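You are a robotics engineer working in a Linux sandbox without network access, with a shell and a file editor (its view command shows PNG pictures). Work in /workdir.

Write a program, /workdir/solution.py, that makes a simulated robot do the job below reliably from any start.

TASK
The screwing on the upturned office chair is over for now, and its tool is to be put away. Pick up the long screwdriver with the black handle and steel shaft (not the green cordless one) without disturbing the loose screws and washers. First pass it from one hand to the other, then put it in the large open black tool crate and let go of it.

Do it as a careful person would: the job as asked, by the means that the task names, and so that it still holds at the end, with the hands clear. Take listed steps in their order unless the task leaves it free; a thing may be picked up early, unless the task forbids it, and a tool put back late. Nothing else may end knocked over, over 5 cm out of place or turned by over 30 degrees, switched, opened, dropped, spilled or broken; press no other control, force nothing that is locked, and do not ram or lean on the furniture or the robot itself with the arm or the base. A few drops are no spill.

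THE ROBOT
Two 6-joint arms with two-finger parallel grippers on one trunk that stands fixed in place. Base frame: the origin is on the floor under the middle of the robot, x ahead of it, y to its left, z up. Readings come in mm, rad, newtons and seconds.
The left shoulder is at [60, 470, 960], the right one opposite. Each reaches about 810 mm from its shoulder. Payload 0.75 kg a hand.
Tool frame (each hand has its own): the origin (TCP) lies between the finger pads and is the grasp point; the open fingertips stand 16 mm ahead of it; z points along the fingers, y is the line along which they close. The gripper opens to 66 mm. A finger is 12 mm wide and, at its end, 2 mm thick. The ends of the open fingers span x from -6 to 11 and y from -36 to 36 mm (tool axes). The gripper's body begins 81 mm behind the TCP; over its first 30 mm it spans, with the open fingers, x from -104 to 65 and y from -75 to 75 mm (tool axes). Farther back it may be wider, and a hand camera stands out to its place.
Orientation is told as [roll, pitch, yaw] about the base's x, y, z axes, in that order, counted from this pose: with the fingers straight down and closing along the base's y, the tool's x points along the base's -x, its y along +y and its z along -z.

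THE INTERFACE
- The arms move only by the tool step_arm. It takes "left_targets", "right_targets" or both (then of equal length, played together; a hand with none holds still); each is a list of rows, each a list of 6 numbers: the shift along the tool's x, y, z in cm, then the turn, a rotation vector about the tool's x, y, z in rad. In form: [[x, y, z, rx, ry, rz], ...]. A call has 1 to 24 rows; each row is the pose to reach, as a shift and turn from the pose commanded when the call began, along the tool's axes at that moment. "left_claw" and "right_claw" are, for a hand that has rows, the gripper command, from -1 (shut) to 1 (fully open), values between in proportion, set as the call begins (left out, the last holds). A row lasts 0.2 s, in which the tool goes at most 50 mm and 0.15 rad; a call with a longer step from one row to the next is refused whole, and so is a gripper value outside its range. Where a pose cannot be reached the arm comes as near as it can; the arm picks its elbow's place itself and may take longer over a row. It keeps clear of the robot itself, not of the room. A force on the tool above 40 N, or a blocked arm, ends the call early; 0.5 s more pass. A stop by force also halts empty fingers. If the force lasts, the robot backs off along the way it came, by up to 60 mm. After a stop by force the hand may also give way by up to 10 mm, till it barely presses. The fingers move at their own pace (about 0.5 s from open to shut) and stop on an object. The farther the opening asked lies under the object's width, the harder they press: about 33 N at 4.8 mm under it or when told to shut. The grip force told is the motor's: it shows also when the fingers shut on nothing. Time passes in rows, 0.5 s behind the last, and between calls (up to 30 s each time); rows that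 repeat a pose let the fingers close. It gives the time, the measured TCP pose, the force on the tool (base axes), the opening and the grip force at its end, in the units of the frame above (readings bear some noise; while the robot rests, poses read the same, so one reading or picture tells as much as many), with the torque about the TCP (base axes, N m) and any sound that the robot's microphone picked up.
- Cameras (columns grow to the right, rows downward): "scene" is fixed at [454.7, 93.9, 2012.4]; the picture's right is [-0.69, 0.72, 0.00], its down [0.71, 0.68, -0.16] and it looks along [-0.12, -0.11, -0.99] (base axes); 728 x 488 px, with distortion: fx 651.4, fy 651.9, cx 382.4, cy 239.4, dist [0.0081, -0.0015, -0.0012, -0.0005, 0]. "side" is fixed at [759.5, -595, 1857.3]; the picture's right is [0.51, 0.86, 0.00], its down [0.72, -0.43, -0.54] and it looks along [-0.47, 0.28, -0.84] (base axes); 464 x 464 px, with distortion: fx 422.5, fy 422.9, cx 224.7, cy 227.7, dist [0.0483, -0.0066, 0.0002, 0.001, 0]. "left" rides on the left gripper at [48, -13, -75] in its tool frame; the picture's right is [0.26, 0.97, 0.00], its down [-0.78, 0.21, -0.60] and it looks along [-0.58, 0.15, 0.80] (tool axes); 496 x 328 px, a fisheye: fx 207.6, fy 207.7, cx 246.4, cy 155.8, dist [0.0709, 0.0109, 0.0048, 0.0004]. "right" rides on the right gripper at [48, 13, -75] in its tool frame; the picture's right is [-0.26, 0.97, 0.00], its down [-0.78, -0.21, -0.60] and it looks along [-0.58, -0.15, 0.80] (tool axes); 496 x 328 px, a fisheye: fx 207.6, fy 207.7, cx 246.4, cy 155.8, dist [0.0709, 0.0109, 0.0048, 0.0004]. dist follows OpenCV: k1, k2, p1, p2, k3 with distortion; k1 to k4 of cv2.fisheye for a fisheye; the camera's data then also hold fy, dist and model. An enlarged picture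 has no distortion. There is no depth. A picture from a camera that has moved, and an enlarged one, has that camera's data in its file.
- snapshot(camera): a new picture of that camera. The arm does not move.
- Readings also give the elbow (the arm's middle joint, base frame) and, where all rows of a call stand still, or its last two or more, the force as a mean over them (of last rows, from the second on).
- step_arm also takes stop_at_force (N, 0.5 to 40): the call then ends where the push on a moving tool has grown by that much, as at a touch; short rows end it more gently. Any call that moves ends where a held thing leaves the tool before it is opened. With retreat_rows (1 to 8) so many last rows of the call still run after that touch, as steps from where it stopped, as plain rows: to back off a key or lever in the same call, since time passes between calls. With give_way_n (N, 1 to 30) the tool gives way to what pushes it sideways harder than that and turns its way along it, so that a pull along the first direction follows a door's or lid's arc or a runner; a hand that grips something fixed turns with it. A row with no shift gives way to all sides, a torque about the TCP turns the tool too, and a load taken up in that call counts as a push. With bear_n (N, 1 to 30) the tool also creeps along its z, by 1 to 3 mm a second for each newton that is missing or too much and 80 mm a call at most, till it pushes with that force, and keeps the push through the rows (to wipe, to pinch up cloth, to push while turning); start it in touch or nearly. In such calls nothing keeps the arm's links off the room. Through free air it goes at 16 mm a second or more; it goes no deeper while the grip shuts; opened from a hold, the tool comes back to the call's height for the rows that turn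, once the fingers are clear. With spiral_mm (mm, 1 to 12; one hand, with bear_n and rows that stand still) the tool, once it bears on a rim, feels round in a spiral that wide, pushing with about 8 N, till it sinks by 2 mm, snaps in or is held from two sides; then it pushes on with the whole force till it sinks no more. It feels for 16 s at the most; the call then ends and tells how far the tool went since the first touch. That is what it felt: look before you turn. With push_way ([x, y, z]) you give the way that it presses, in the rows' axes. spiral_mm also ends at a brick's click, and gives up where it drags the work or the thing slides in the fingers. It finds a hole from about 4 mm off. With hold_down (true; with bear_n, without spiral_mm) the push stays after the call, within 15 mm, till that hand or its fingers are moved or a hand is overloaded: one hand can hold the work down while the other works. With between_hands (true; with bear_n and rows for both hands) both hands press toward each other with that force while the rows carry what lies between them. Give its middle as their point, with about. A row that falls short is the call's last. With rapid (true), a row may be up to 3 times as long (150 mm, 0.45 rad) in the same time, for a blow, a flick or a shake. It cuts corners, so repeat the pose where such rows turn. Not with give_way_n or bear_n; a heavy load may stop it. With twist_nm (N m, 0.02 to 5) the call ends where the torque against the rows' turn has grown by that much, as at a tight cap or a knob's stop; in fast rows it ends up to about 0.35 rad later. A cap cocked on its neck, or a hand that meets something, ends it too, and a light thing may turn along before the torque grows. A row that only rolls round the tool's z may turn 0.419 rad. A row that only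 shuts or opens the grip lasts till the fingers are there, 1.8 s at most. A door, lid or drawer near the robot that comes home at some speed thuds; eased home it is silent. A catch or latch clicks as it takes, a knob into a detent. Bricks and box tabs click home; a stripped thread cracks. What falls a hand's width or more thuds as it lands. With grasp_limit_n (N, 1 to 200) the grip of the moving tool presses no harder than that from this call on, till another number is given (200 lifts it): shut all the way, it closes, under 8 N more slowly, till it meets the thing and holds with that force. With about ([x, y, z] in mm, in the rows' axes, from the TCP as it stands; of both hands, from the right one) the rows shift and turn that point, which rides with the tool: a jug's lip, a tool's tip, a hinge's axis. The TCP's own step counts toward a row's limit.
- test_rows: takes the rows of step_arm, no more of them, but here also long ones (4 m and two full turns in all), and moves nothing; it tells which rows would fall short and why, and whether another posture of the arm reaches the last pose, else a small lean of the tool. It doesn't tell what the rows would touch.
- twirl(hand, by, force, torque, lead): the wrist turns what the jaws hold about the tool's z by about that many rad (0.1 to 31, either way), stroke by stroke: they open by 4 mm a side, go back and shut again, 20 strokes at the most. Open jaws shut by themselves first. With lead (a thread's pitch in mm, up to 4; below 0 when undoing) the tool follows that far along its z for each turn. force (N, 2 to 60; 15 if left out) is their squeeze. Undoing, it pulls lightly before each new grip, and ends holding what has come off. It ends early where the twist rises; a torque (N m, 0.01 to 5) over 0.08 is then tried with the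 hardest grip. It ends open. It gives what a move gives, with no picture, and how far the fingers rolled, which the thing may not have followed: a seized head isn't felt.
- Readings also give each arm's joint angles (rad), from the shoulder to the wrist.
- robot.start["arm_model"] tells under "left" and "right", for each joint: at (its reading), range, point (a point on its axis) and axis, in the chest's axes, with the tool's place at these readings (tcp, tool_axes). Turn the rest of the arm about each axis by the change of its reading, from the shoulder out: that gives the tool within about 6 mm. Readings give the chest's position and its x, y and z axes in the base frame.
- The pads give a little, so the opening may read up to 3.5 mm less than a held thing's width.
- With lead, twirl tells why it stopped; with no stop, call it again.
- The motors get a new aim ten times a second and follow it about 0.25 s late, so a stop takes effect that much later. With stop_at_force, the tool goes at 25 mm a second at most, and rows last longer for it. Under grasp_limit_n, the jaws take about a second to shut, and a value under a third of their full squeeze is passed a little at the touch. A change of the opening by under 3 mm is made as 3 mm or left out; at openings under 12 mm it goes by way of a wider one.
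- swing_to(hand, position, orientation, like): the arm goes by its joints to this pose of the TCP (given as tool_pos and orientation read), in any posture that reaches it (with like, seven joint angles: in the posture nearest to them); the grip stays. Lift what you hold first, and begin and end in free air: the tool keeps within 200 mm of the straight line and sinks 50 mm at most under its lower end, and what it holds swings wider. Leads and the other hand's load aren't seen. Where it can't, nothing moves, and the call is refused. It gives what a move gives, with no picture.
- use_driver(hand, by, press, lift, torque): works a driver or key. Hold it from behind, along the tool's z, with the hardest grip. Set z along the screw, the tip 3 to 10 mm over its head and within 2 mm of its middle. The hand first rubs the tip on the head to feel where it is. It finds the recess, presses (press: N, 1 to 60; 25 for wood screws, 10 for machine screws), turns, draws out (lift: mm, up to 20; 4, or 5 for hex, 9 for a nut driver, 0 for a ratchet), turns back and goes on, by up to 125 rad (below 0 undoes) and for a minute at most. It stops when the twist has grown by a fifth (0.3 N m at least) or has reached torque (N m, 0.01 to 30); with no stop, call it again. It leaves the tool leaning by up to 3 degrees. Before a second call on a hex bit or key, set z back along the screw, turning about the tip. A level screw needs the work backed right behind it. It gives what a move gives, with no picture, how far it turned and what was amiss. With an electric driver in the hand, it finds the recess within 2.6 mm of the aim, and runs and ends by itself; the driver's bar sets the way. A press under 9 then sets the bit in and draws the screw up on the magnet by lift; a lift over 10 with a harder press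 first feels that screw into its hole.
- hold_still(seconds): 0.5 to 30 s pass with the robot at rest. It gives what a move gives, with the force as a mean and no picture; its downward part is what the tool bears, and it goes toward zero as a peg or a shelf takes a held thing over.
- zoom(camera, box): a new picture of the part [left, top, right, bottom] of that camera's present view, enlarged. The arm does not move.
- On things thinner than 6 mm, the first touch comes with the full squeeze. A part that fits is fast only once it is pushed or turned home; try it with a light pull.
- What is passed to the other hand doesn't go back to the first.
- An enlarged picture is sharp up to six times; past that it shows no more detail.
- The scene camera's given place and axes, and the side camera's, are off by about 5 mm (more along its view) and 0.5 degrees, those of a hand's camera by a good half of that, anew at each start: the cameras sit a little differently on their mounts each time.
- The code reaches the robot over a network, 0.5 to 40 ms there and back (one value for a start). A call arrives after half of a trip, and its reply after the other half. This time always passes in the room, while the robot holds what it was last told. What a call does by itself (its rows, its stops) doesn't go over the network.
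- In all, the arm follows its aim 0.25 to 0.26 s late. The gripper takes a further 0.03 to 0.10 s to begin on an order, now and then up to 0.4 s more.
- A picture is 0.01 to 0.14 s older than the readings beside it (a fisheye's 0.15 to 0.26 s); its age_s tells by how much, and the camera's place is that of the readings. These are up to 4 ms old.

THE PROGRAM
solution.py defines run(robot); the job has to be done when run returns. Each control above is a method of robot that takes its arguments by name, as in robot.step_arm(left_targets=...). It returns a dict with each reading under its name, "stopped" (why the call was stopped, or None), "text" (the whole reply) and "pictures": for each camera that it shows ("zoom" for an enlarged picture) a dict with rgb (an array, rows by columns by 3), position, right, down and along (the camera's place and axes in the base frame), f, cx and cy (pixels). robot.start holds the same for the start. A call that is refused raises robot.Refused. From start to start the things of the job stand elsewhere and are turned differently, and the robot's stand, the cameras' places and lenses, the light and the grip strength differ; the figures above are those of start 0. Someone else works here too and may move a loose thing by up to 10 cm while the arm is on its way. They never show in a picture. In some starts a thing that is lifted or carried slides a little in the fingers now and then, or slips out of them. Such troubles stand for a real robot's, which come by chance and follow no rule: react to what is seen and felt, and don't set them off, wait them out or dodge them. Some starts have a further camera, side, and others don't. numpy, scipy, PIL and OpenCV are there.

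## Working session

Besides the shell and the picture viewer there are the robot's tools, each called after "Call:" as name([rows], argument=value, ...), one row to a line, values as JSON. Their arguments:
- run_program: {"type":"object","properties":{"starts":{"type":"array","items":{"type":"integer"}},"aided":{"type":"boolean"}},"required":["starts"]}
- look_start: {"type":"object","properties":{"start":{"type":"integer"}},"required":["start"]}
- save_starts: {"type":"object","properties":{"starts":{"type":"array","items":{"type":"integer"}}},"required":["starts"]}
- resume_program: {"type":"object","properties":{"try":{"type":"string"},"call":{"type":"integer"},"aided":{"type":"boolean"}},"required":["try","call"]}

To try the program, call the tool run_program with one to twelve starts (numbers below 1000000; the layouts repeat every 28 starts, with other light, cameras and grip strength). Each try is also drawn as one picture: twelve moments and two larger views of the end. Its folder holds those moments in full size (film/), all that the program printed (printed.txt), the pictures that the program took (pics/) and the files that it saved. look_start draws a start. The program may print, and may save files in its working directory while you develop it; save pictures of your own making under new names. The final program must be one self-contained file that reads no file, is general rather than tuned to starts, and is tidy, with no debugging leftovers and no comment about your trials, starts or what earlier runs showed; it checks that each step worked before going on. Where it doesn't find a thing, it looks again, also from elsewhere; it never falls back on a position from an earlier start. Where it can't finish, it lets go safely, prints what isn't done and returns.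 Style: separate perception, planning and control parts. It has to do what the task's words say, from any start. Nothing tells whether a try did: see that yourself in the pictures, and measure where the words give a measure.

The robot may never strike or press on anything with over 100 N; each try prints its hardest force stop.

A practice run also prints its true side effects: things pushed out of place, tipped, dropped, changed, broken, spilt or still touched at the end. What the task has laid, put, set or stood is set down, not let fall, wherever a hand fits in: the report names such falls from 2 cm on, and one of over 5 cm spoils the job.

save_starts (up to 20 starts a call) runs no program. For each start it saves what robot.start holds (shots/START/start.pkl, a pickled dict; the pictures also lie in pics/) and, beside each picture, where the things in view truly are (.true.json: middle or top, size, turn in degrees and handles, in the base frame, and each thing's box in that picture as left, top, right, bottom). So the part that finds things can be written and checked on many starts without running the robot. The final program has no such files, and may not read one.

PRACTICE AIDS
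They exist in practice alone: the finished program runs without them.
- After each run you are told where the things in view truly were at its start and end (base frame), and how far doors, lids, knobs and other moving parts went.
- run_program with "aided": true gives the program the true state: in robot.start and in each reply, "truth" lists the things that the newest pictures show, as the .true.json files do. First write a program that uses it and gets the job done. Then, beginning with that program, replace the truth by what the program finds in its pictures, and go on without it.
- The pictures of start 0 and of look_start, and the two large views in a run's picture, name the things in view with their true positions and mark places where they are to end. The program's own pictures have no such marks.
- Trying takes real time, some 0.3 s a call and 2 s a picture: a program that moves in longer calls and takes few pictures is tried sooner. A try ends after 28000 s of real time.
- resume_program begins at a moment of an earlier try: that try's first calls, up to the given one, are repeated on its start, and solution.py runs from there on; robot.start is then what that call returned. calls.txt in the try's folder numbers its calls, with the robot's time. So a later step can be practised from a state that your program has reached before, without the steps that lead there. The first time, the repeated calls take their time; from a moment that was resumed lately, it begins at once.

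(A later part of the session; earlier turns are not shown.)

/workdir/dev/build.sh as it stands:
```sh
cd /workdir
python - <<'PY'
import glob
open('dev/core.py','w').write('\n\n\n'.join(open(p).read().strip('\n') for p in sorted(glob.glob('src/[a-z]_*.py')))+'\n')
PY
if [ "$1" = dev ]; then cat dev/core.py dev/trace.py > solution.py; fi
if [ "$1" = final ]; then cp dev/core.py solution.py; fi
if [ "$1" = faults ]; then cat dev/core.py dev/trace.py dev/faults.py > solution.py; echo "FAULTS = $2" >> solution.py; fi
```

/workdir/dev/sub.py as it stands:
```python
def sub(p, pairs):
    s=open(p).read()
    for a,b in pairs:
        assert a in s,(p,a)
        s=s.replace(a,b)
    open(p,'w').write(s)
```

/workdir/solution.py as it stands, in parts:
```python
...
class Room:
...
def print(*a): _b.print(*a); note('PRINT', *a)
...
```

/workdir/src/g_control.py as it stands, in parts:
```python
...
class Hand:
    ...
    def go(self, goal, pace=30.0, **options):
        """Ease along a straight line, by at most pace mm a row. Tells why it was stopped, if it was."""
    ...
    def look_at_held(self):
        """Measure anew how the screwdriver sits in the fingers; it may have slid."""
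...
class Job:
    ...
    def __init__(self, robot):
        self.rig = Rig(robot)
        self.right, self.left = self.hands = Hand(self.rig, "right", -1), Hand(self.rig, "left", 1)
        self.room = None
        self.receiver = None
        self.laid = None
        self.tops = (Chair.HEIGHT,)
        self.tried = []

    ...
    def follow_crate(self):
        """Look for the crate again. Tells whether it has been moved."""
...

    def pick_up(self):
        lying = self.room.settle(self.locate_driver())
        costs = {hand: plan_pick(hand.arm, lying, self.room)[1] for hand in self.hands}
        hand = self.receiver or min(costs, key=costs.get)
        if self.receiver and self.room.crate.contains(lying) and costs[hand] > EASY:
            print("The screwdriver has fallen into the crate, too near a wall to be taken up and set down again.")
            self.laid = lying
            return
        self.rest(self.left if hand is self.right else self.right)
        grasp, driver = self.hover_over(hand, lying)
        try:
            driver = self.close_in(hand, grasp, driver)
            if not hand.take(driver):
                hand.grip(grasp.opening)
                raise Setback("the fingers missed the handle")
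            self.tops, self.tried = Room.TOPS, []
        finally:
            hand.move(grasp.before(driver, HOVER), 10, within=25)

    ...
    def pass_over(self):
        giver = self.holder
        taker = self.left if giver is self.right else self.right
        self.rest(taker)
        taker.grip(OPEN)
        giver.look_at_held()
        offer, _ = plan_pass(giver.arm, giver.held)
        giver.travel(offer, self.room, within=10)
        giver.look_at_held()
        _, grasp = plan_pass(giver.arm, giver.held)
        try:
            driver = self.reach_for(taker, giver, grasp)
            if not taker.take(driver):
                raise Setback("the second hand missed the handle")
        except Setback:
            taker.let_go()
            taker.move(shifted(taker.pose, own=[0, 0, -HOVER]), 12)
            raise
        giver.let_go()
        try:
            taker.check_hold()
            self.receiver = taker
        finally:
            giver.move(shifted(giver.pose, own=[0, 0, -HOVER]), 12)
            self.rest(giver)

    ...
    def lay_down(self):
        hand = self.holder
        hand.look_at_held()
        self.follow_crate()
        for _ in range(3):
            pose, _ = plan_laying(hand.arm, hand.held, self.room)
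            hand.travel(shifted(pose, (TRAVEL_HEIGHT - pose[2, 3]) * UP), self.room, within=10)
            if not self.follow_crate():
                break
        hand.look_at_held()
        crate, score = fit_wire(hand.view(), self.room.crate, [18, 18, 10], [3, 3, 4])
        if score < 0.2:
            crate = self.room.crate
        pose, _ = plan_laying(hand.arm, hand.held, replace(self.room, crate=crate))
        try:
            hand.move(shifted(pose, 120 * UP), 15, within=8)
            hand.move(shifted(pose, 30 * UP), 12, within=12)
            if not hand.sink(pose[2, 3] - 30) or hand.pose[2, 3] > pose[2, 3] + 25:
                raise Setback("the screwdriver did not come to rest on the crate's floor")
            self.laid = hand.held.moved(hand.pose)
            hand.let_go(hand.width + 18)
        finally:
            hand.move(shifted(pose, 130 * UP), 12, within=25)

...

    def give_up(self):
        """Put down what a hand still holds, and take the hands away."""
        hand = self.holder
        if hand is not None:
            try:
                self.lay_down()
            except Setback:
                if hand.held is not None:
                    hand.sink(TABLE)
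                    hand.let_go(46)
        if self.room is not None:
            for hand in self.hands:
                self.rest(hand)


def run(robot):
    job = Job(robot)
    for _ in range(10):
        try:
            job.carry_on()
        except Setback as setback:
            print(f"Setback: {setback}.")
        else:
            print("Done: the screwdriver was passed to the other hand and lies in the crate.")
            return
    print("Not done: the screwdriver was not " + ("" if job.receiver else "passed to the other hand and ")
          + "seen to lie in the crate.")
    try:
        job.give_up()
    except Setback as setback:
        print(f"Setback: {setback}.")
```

```bash
cd /workdir && head -16 runs/022_start43/trace.txt | cut -c1-140; echo ...; sed -n '/Not done/,$p' runs/022_start43/trace.txt | cut -c1-140
```

```text
  0 PRINT FAULT {'kind': 'giveup', 'armed': False, 'noside': True}
  1 right to [ 270. -737. 1026.] err [ 2.4 -1.7 -4.3] 1deg F [ 11. -12.   5.] w 66.0 
  2 right to [ 270. -440. 1010.] err [-2.5  0.2  0.2] 1deg F [ 7. -1.  4.] w 66.0 
  3 left to [ 270.  440. 1010.] err [-0.6 -0.9 -2.4] 1deg F [ 9. -2.  4.] w 66.0 
  4    Chair 0.47 [ 769.2 -209.4] -2
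  4    Crate 0.73 [327.9 237.1] 96
  5 right to [ 300. -330. 1000.] err [-0.8 -1.   2.8] 1deg F [-1. -2.  5.] w 66.0 
  7 right to [ 300. -130. 1000.] err [ 0.4 -1.9 -6. ] 1deg F [ -4. -14.  -5.] w 66.0 
  9 right to [ 270. -440. 1010.] err [ 1.2  3.  -2.5] 1deg F [ 5.  1. -3.] w 66.0 
  9    Crate 0.75 [327.5 237.3] 96
 10 left to [ 300.  330. 1000.] err [0.9 0.8 6.7] 1deg F [-0.  1.  7.] w 66.0 
 12 left to [ 300.  130. 1000.] err [-0.7  3.2 -5.5] 1deg F [-4. 13. -4.] w 66.0 
 14 left to [ 270.  440. 1010.] err [ 1.8 -3.3 -3. ] 1deg F [ 7. -3. -0.] w 66.0 
 14    Crate 0.97 [327.8 230.8] 98
 14 ==== done survey time 36.6
 15    found 0.51 [ 583. -275.  840.] az -65 el -2 | 0.42 [ 477. -324.  839.] az 92 el -2 | 0.40 [ 485. -390.  840.] az 95 el -2
...
102 PRINT Not done: the screwdriver was not passed to the other hand and seen to lie in the crate.
103    fit 0.62 [344.   0. 952.] az -0 el 0 right s36 y-2.8 z-8.2 yaw 0 pitch -2 | moved 1 | true [361.  -2. 959.] az -3 el -4
104    Crate 0.71 [328.1 236.6] 96
104    plan_laying [345.1 102.7 760.9] cost 66
106 right to [345. 103. 930.] err [ -3.1 -13.1   6.4] 19deg F [ -5. -13.  -0.] w 30.4 
107 right to [345. 103. 930.] err [ -3.6 -14.2   3. ] 18deg F [ -5. -14.  -1.] w 30.4 
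108 right to [345. 103. 930.] err [ -3.  -14.4   0.9] 16deg F [3. 2. 1.] w 28.8 
109 right to [345. 103. 930.] err [ -4.3 -14.4  -4.2] 15deg F [-2. -7. -3.] w 28.8 
110 right to [345. 103. 930.] err [ -4.7 -14.6  -8. ] 14deg F [ 4.  6. -2.] w 28.8 
111 right to [345. 103. 930.] err [ -5.2 -14.8   3.6] 13deg F [-2. -6.  1.] w 28.8 
112    Crate 0.57 [326.9 236. ] 96
113    fit 0.61 [339. 110. 946.] az 88 el 5 right s35 y-0.4 z-10.8 yaw 0 pitch -2 | moved 4 | true [342. 114. 945.] az 85 el 7
114    wire 0.34 [-0.2 12.4 -7.3] [-6.2  1.   3.7]
114    plan_laying [349.  100.7 754.4] cost 64
115 right to [349. 101. 874.] err [ -7.2 -12.8  15.8] 11deg F [10. 21. -3.] w 28.8 
116 right to [349. 101. 874.] err [-3.9 -7.8 33.8] 7deg F [-1. -2.  2.] w 28.8 
117 right to [349. 101. 874.] err [-4.2 -7.1 17.1] 5deg F [2. 6. 0.] w 28.8 
118 right to [349. 101. 874.] err [-4.4 -9.1 -1.3] 3deg F [ 8. 22. -2.] w 28.8 
119 right to [349. 101. 874.] err [-3.1 -6.8 15.3] 3deg F [-2. -9.  1.] w 28.8 
120 right to [349. 101. 874.] err [-3.2 -6.1 13.9] 2deg F [-0. -1.  3.] w 28.8 
121 right to [349. 101. 784.] err [-0.2 -1.   5.7] 0deg F [ -3. -10.   3.] w 28.8 
125 right to [348. 102. 788.] err [-0.6 -1.8 -8.7] 0deg F [ 8. 23.  2.] w 28.8 
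126 right to [349. 101. 884.] err [ -2.2  -3.9 -49.3] 1deg F [-3. -8. -2.] w 28.8 
127 right to [349. 101. 884.] err [ -2.   -4.5 -30.7] 0deg F [-1. -5.  0.] w 28.8 
128 right to [349. 101. 884.] err [ -1.9  -4.6 -18.3] 0deg F [-2. -4.  1.] w 28.8 
136 right to [348. 101. 782.] err [-0.1 -0.2 -8.1] 0deg F [10. 27.  2.] w 28.8 
137 right grip 46 -> 45.6 0.2 F [ -5. -13.   3.]
138 right to [350.  99. 930.] err [ -1.5  -3.3 -74.5] 1deg F [-1.  1.  0.] w 46.0 
139 right to [350.  99. 930.] err [ -2.9  -6.7 -75.2] 2deg F [-1. -0. -8.] w 46.0 
140 right to [350.  99. 930.] err [ -3.   -7.1 -56.2] 2deg F [-1. -0. -7.] w 46.0 
141 right to [350.  99. 930.] err [ -3.9  -7.7 -50.9] 2deg F [ 0.  0. -8.] w 46.0 
142 right to [350.  99. 930.] err [ -3.5  -7.8 -42.6] 1deg F [ 1.  1. -8.] w 46.0 
143 right to [350.  99. 930.] err [ -4.2  -8.  -37.6] 1deg F [ 1.  1. -8.] w 46.0 
145 right to [ 270. -440. 1010.] err [-0.7 -1.1 -0.2] 1deg F [10.  4. -0.] w 46.0 
146 left to [ 270.  440. 1010.] err [1.5 0.3 3.5] 1deg F [-0.  1.  7.] w 66.0 
```

```bash
cd /workdir && for r in runs/018_*; do echo == $r; sed -n '/FAULT now/,$p' $r/trace.txt | grep -m2 "plan_pick" | cut -c1-120; grep "grip 0" $r/trace.txt | cut -c1-40 | tr '\n' '|'; echo; done
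python - <<'EOF'
import sys; sys.path.insert(0,'dev')
from sub import sub
sub('src/g_control.py',[
('''        self.receiver = None
        self.laid = None
''','''        self.giver = self.receiver = None
        self.laid = None
'''),
('''    def pick_up(self):
        lying''','''    def pick_up(self):
        """Take the screwdriver up. After a fall the hand that had it does so; before the pass, if it can."""
        lying'''),
('''        hand = self.receiver or min(costs, key=costs.get)
''','''        hand = self.receiver or min(self.hands, key=lambda each: costs[each] - (20 if each is self.giver else 0))
'''),
('''            self.tops, self.tried = Room.TOPS, []
''','''            self.giver, self.tops, self.tried = self.giver or hand, Room.TOPS, []
'''),
])
print('edits ok')
EOF
sh dev/build.sh final; awk 'length>120{print FILENAME": "FNR": "length}' solution.py; python -c "import runpy; print(runpy.run_path('/workdir/solution.py')['run'])"; sed -n '/^class Job/,/# Passing/p' solution.py | sed -n '1,30p;62,150p'
```

```text
== runs/018_start59
 40    plan_pick -1 [327.  31. 768.] az -64 el -2 s33 f1 roll -4 pitch 0 depth 4.3 open 65 cost 0
 40    plan_pick 1 [327.  31. 768.] az -64 el -2 s33 f1 roll 0 pitch 0 depth 2.1 open 65 cost 0
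 22 right grip 0 -> 35.1 32.0 F [16.  6.| 54 left grip 0 -> 34.8 32.1 F [ 3. -6. | 71 right grip 0 -> 22.8 31.6 F [ -7. -1|
== runs/018_start67
 40    plan_pick -1 [327.  -8. 792.] az -58 el 25 s33 f1 roll -4 pitch 10 depth 2.0 open 65 cost 3
 40    plan_pick 1 [327.  -8. 792.] az -58 el 25 s33 f1 roll 0 pitch 0 depth 2.0 open 65 cost 0
 22 right grip 0 -> 33.6 25.9 F [-22.  -| 54 left grip 0 -> 31.5 26.1 F [-4.  9. | 70 right grip 0 -> 22.8 26.1 F [-9. -8.|
== runs/018_start70
 63    plan_pick -1 [401.   6. 768.] az -106 el -2 s86 f-1 roll 28 pitch 0 depth 11.3 open 33 cost 19
 63    plan_pick 1 [401.   6. 768.] az -106 el -2 s86 f1 roll -32 pitch 0 depth 12.1 open 33 cost 15
 40 right grip 0 -> 32.1 32.5 F [ 5. -0.| 80 left grip 0 -> 22.7 32.3 F [-4.  7. | 96 right grip 0 -> 32.7 32.1 F [ -9. -1|
edits ok
<function run at 0x7fd1e768f4c0>
class Job:
    """The steps of the task. Each begins from wherever the hands are."""

    def __init__(self, robot):
        self.rig = Rig(robot)
        self.right, self.left = self.hands = Hand(self.rig, "right", -1), Hand(self.rig, "left", 1)
        self.room = None
        self.giver = self.receiver = None
        self.laid = None
        self.tops = (Chair.HEIGHT,)
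        self.tried = []

    @property
    def holder(self):
        return next((hand for hand in self.hands if hand.held is not None), None)

    def rest(self, hand):
        if apart(hand.pose, hand.arm.rest):
            hand.travel(hand.arm.rest, self.room)

    # Looking round

    def clear_the_view(self):
        """Draw both hands back from the table's things, then take them aside."""
        for hand in self.hands:
            pose, rest = hand.pose, hand.arm.rest
            if pose[0, 3] > rest[0, 3] + 20:
                hand.move(shifted(pose, [rest[0, 3] - pose[0, 3], 0, 0]))
            hand.move(rest, within=20)

        for hand in self.hands:
            self.rest(hand)
        for camera in self.rig.fixed:
            yield camera, lambda view: hide_chair(view, self.room.chair), 4
        for hand in self.hands:
            for pose in look_outs(hand.arm):
                hand.travel(pose, self.room)
                yield hand.name, hand.mask, 10
            self.rest(hand)

    def sightings(self):
        """What looks most like the screwdriver from each viewpoint, with its score in an enlarged picture."""
        for camera, mask, doubt in self.viewpoints():
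            view = mask(self.rig.view(camera))
            findings = sorted(find_driver(view, self.room, self.tops, doubt), key=self.merit, reverse=True)
            for guess, _ in findings[:2 + len(self.tops)]:
                yield fit_close_up(mask(self.rig.close_up(camera, view, guess)), guess, doubt)

    def merit(self, finding):
        """A finding's score, less for each time that its place has been tried in vain."""
        driver, score = finding
        return score - 0.07 * sum(driver.gap(other) < 60 for other in self.tried)

    def locate_driver(self):
        """Where the screwdriver lies. If it isn't plain to see on the seat, it is sought on all tops from then on."""
        best, best_merit = None, LIKELY
        for finding in self.sightings():
            if self.merit(finding) > best_merit:
                best, best_merit = finding[0], self.merit(finding)
            if best_merit > CLEAR:
                break
        else:
            self.tops = Room.TOPS
        if best is None:
            self.tried = []
            raise Setback("the screwdriver was not found")
        self.tried.append(best)
        return best

    # Picking up

    def pick_up(self):
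        """Take the screwdriver up. After a fall the hand that had it does so; before the pass, if it can."""
        lying = self.room.settle(self.locate_driver())
        costs = {hand: plan_pick(hand.arm, lying, self.room)[1] for hand in self.hands}
        hand = self.receiver or min(self.hands, key=lambda each: costs[each] - (20 if each is self.giver else 0))
        if self.receiver and self.room.crate.contains(lying) and costs[hand] > EASY:
            print("The screwdriver has fallen into the crate, too near a wall to be taken up and set down again.")
            self.laid = lying
            return
        self.rest(self.left if hand is self.right else self.right)
        grasp, driver = self.hover_over(hand, lying)
        try:
            driver = self.close_in(hand, grasp, driver)
            if not hand.take(driver):
                hand.grip(grasp.opening)
                raise Setback("the fingers missed the handle")
            self.giver, self.tops, self.tried = self.giver or hand, Room.TOPS, []
        finally:
            hand.move(grasp.before(driver, HOVER), 10, within=25)

    def hover_over(self, hand, lying):
        """Bring the hand over the screwdriver, wherever that lies by then. Gives the grasp and what the hand sees."""
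        hand.grip(OPEN)
        driver, parts = None, ()
        for _ in range(5):
            grasp, cost = plan_pick(hand.arm, lying, self.room, parts)
            if cost > DOABLE:
                raise Setback(f"the {hand.name} hand cannot get at the screwdriver")
            above = grasp.before(lying, HOVER)
            if driver is not None and not apart(hand.pose, above, 35):
                return grasp, driver
            hand.travel(above, self.room)
            view = hand.view()
            driver, score = fit_lying(view, lying, 10)
            if score < CLEAR:
                driver, score = max([(driver, score)] + find_driver(view, self.room, self.tops, 10, lying),
                                    key=lambda finding: finding[1])
            if score < LIKELY:
                break
            lying, parts = self.room.settle(driver), find_small_parts(view, driver)
        raise Setback("the screwdriver was not where it had been seen")

    def close_in(self, hand, grasp, driver):
        """Bring the open fingers round the handle, looking on the way. Gives the screwdriver as last seen."""
        hand.grip(grasp.opening)
        for back, pace in ((48, 12), (30, 8), (14, 5)):
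            for _ in range(3):
                hand.move(grasp.before(driver, back), pace)
```

```bash
cd /workdir && python - <<'EOF'
import sys; sys.path.insert(0,'dev')
from sub import sub
sub('src/g_control.py',[
('''    def rest(self, hand):
''','''    def other(self, hand):
        return self.left if hand is self.right else self.right

    def rest(self, hand):
'''),
('''        self.rest(self.left if hand is self.right else self.right)
''','''        self.rest(self.other(hand))
'''),
('''        giver = self.holder
        taker = self.left if giver is self.right else self.right
''','''        """Hold the screwdriver out, take it with the other hand, and only then let go with the first."""
        giver, taker = self.holder, self.other(self.holder)
'''),
('''        hand = self.holder
        hand.look_at_held()
        self.follow_crate()
''','''        """Lower the screwdriver till it rests on the crate's floor, and let go."""
        hand = self.holder
        self.rest(self.other(hand))
        hand.look_at_held()
        self.follow_crate()
'''),
('''    def give_up(self):''','''    def steps_left(self):
        steps = {"picking the screwdriver up": self.giver, "passing it to the other hand": self.receiver,
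                 "laying it in the crate": self.laid, "seeing that it lies there": None}
        return [step for step, outcome in steps.items() if outcome is None]

    def give_up(self):'''),
('''    print("Not done: the screwdriver was not " + ("" if job.receiver else "passed to the other hand and ")
          + "seen to lie in the crate.")
    try:
        job.give_up()
    except Setback as setback:
        print(f"Setback: {setback}.")
''','''    try:
        job.give_up()
    except Setback as setback:
        print(f"Setback: {setback}.")
    print("Not done: " + ", ".join(job.steps_left()) + ".")
'''),
('''    """The steps of the task. Each begins from wherever the hands are."""
''','''    """The steps of the task. Each begins from wherever the hands are.

    giver and receiver are the hands that have picked the screwdriver up and taken it over, and laid is
    where it was put down. tops are the heights at which it is sought, tried the places gone to in vain.
    """
'''),
])
print('edits ok')
EOF
sh dev/build.sh final; awk 'length>120{print FILENAME": "FNR": "length}' solution.py; wc -l solution.py; grep -n "open(\|truth\|FAULT\|note(\|imwrite" solution.py; python - <<'EOF'
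import runpy,types
g=runpy.run_path('/workdir/solution.py')
j=g['Job'](types.SimpleNamespace(start={'pictures':{'scene':0},'chest position':[0,0,960]}))
print(j.steps_left(), j.other(j.left).name)
EOF
```

```text
edits ok
1229 solution.py
['picking the screwdriver up', 'passing it to the other hand', 'laying it in the crate', 'seeing that it lies there'] right
```

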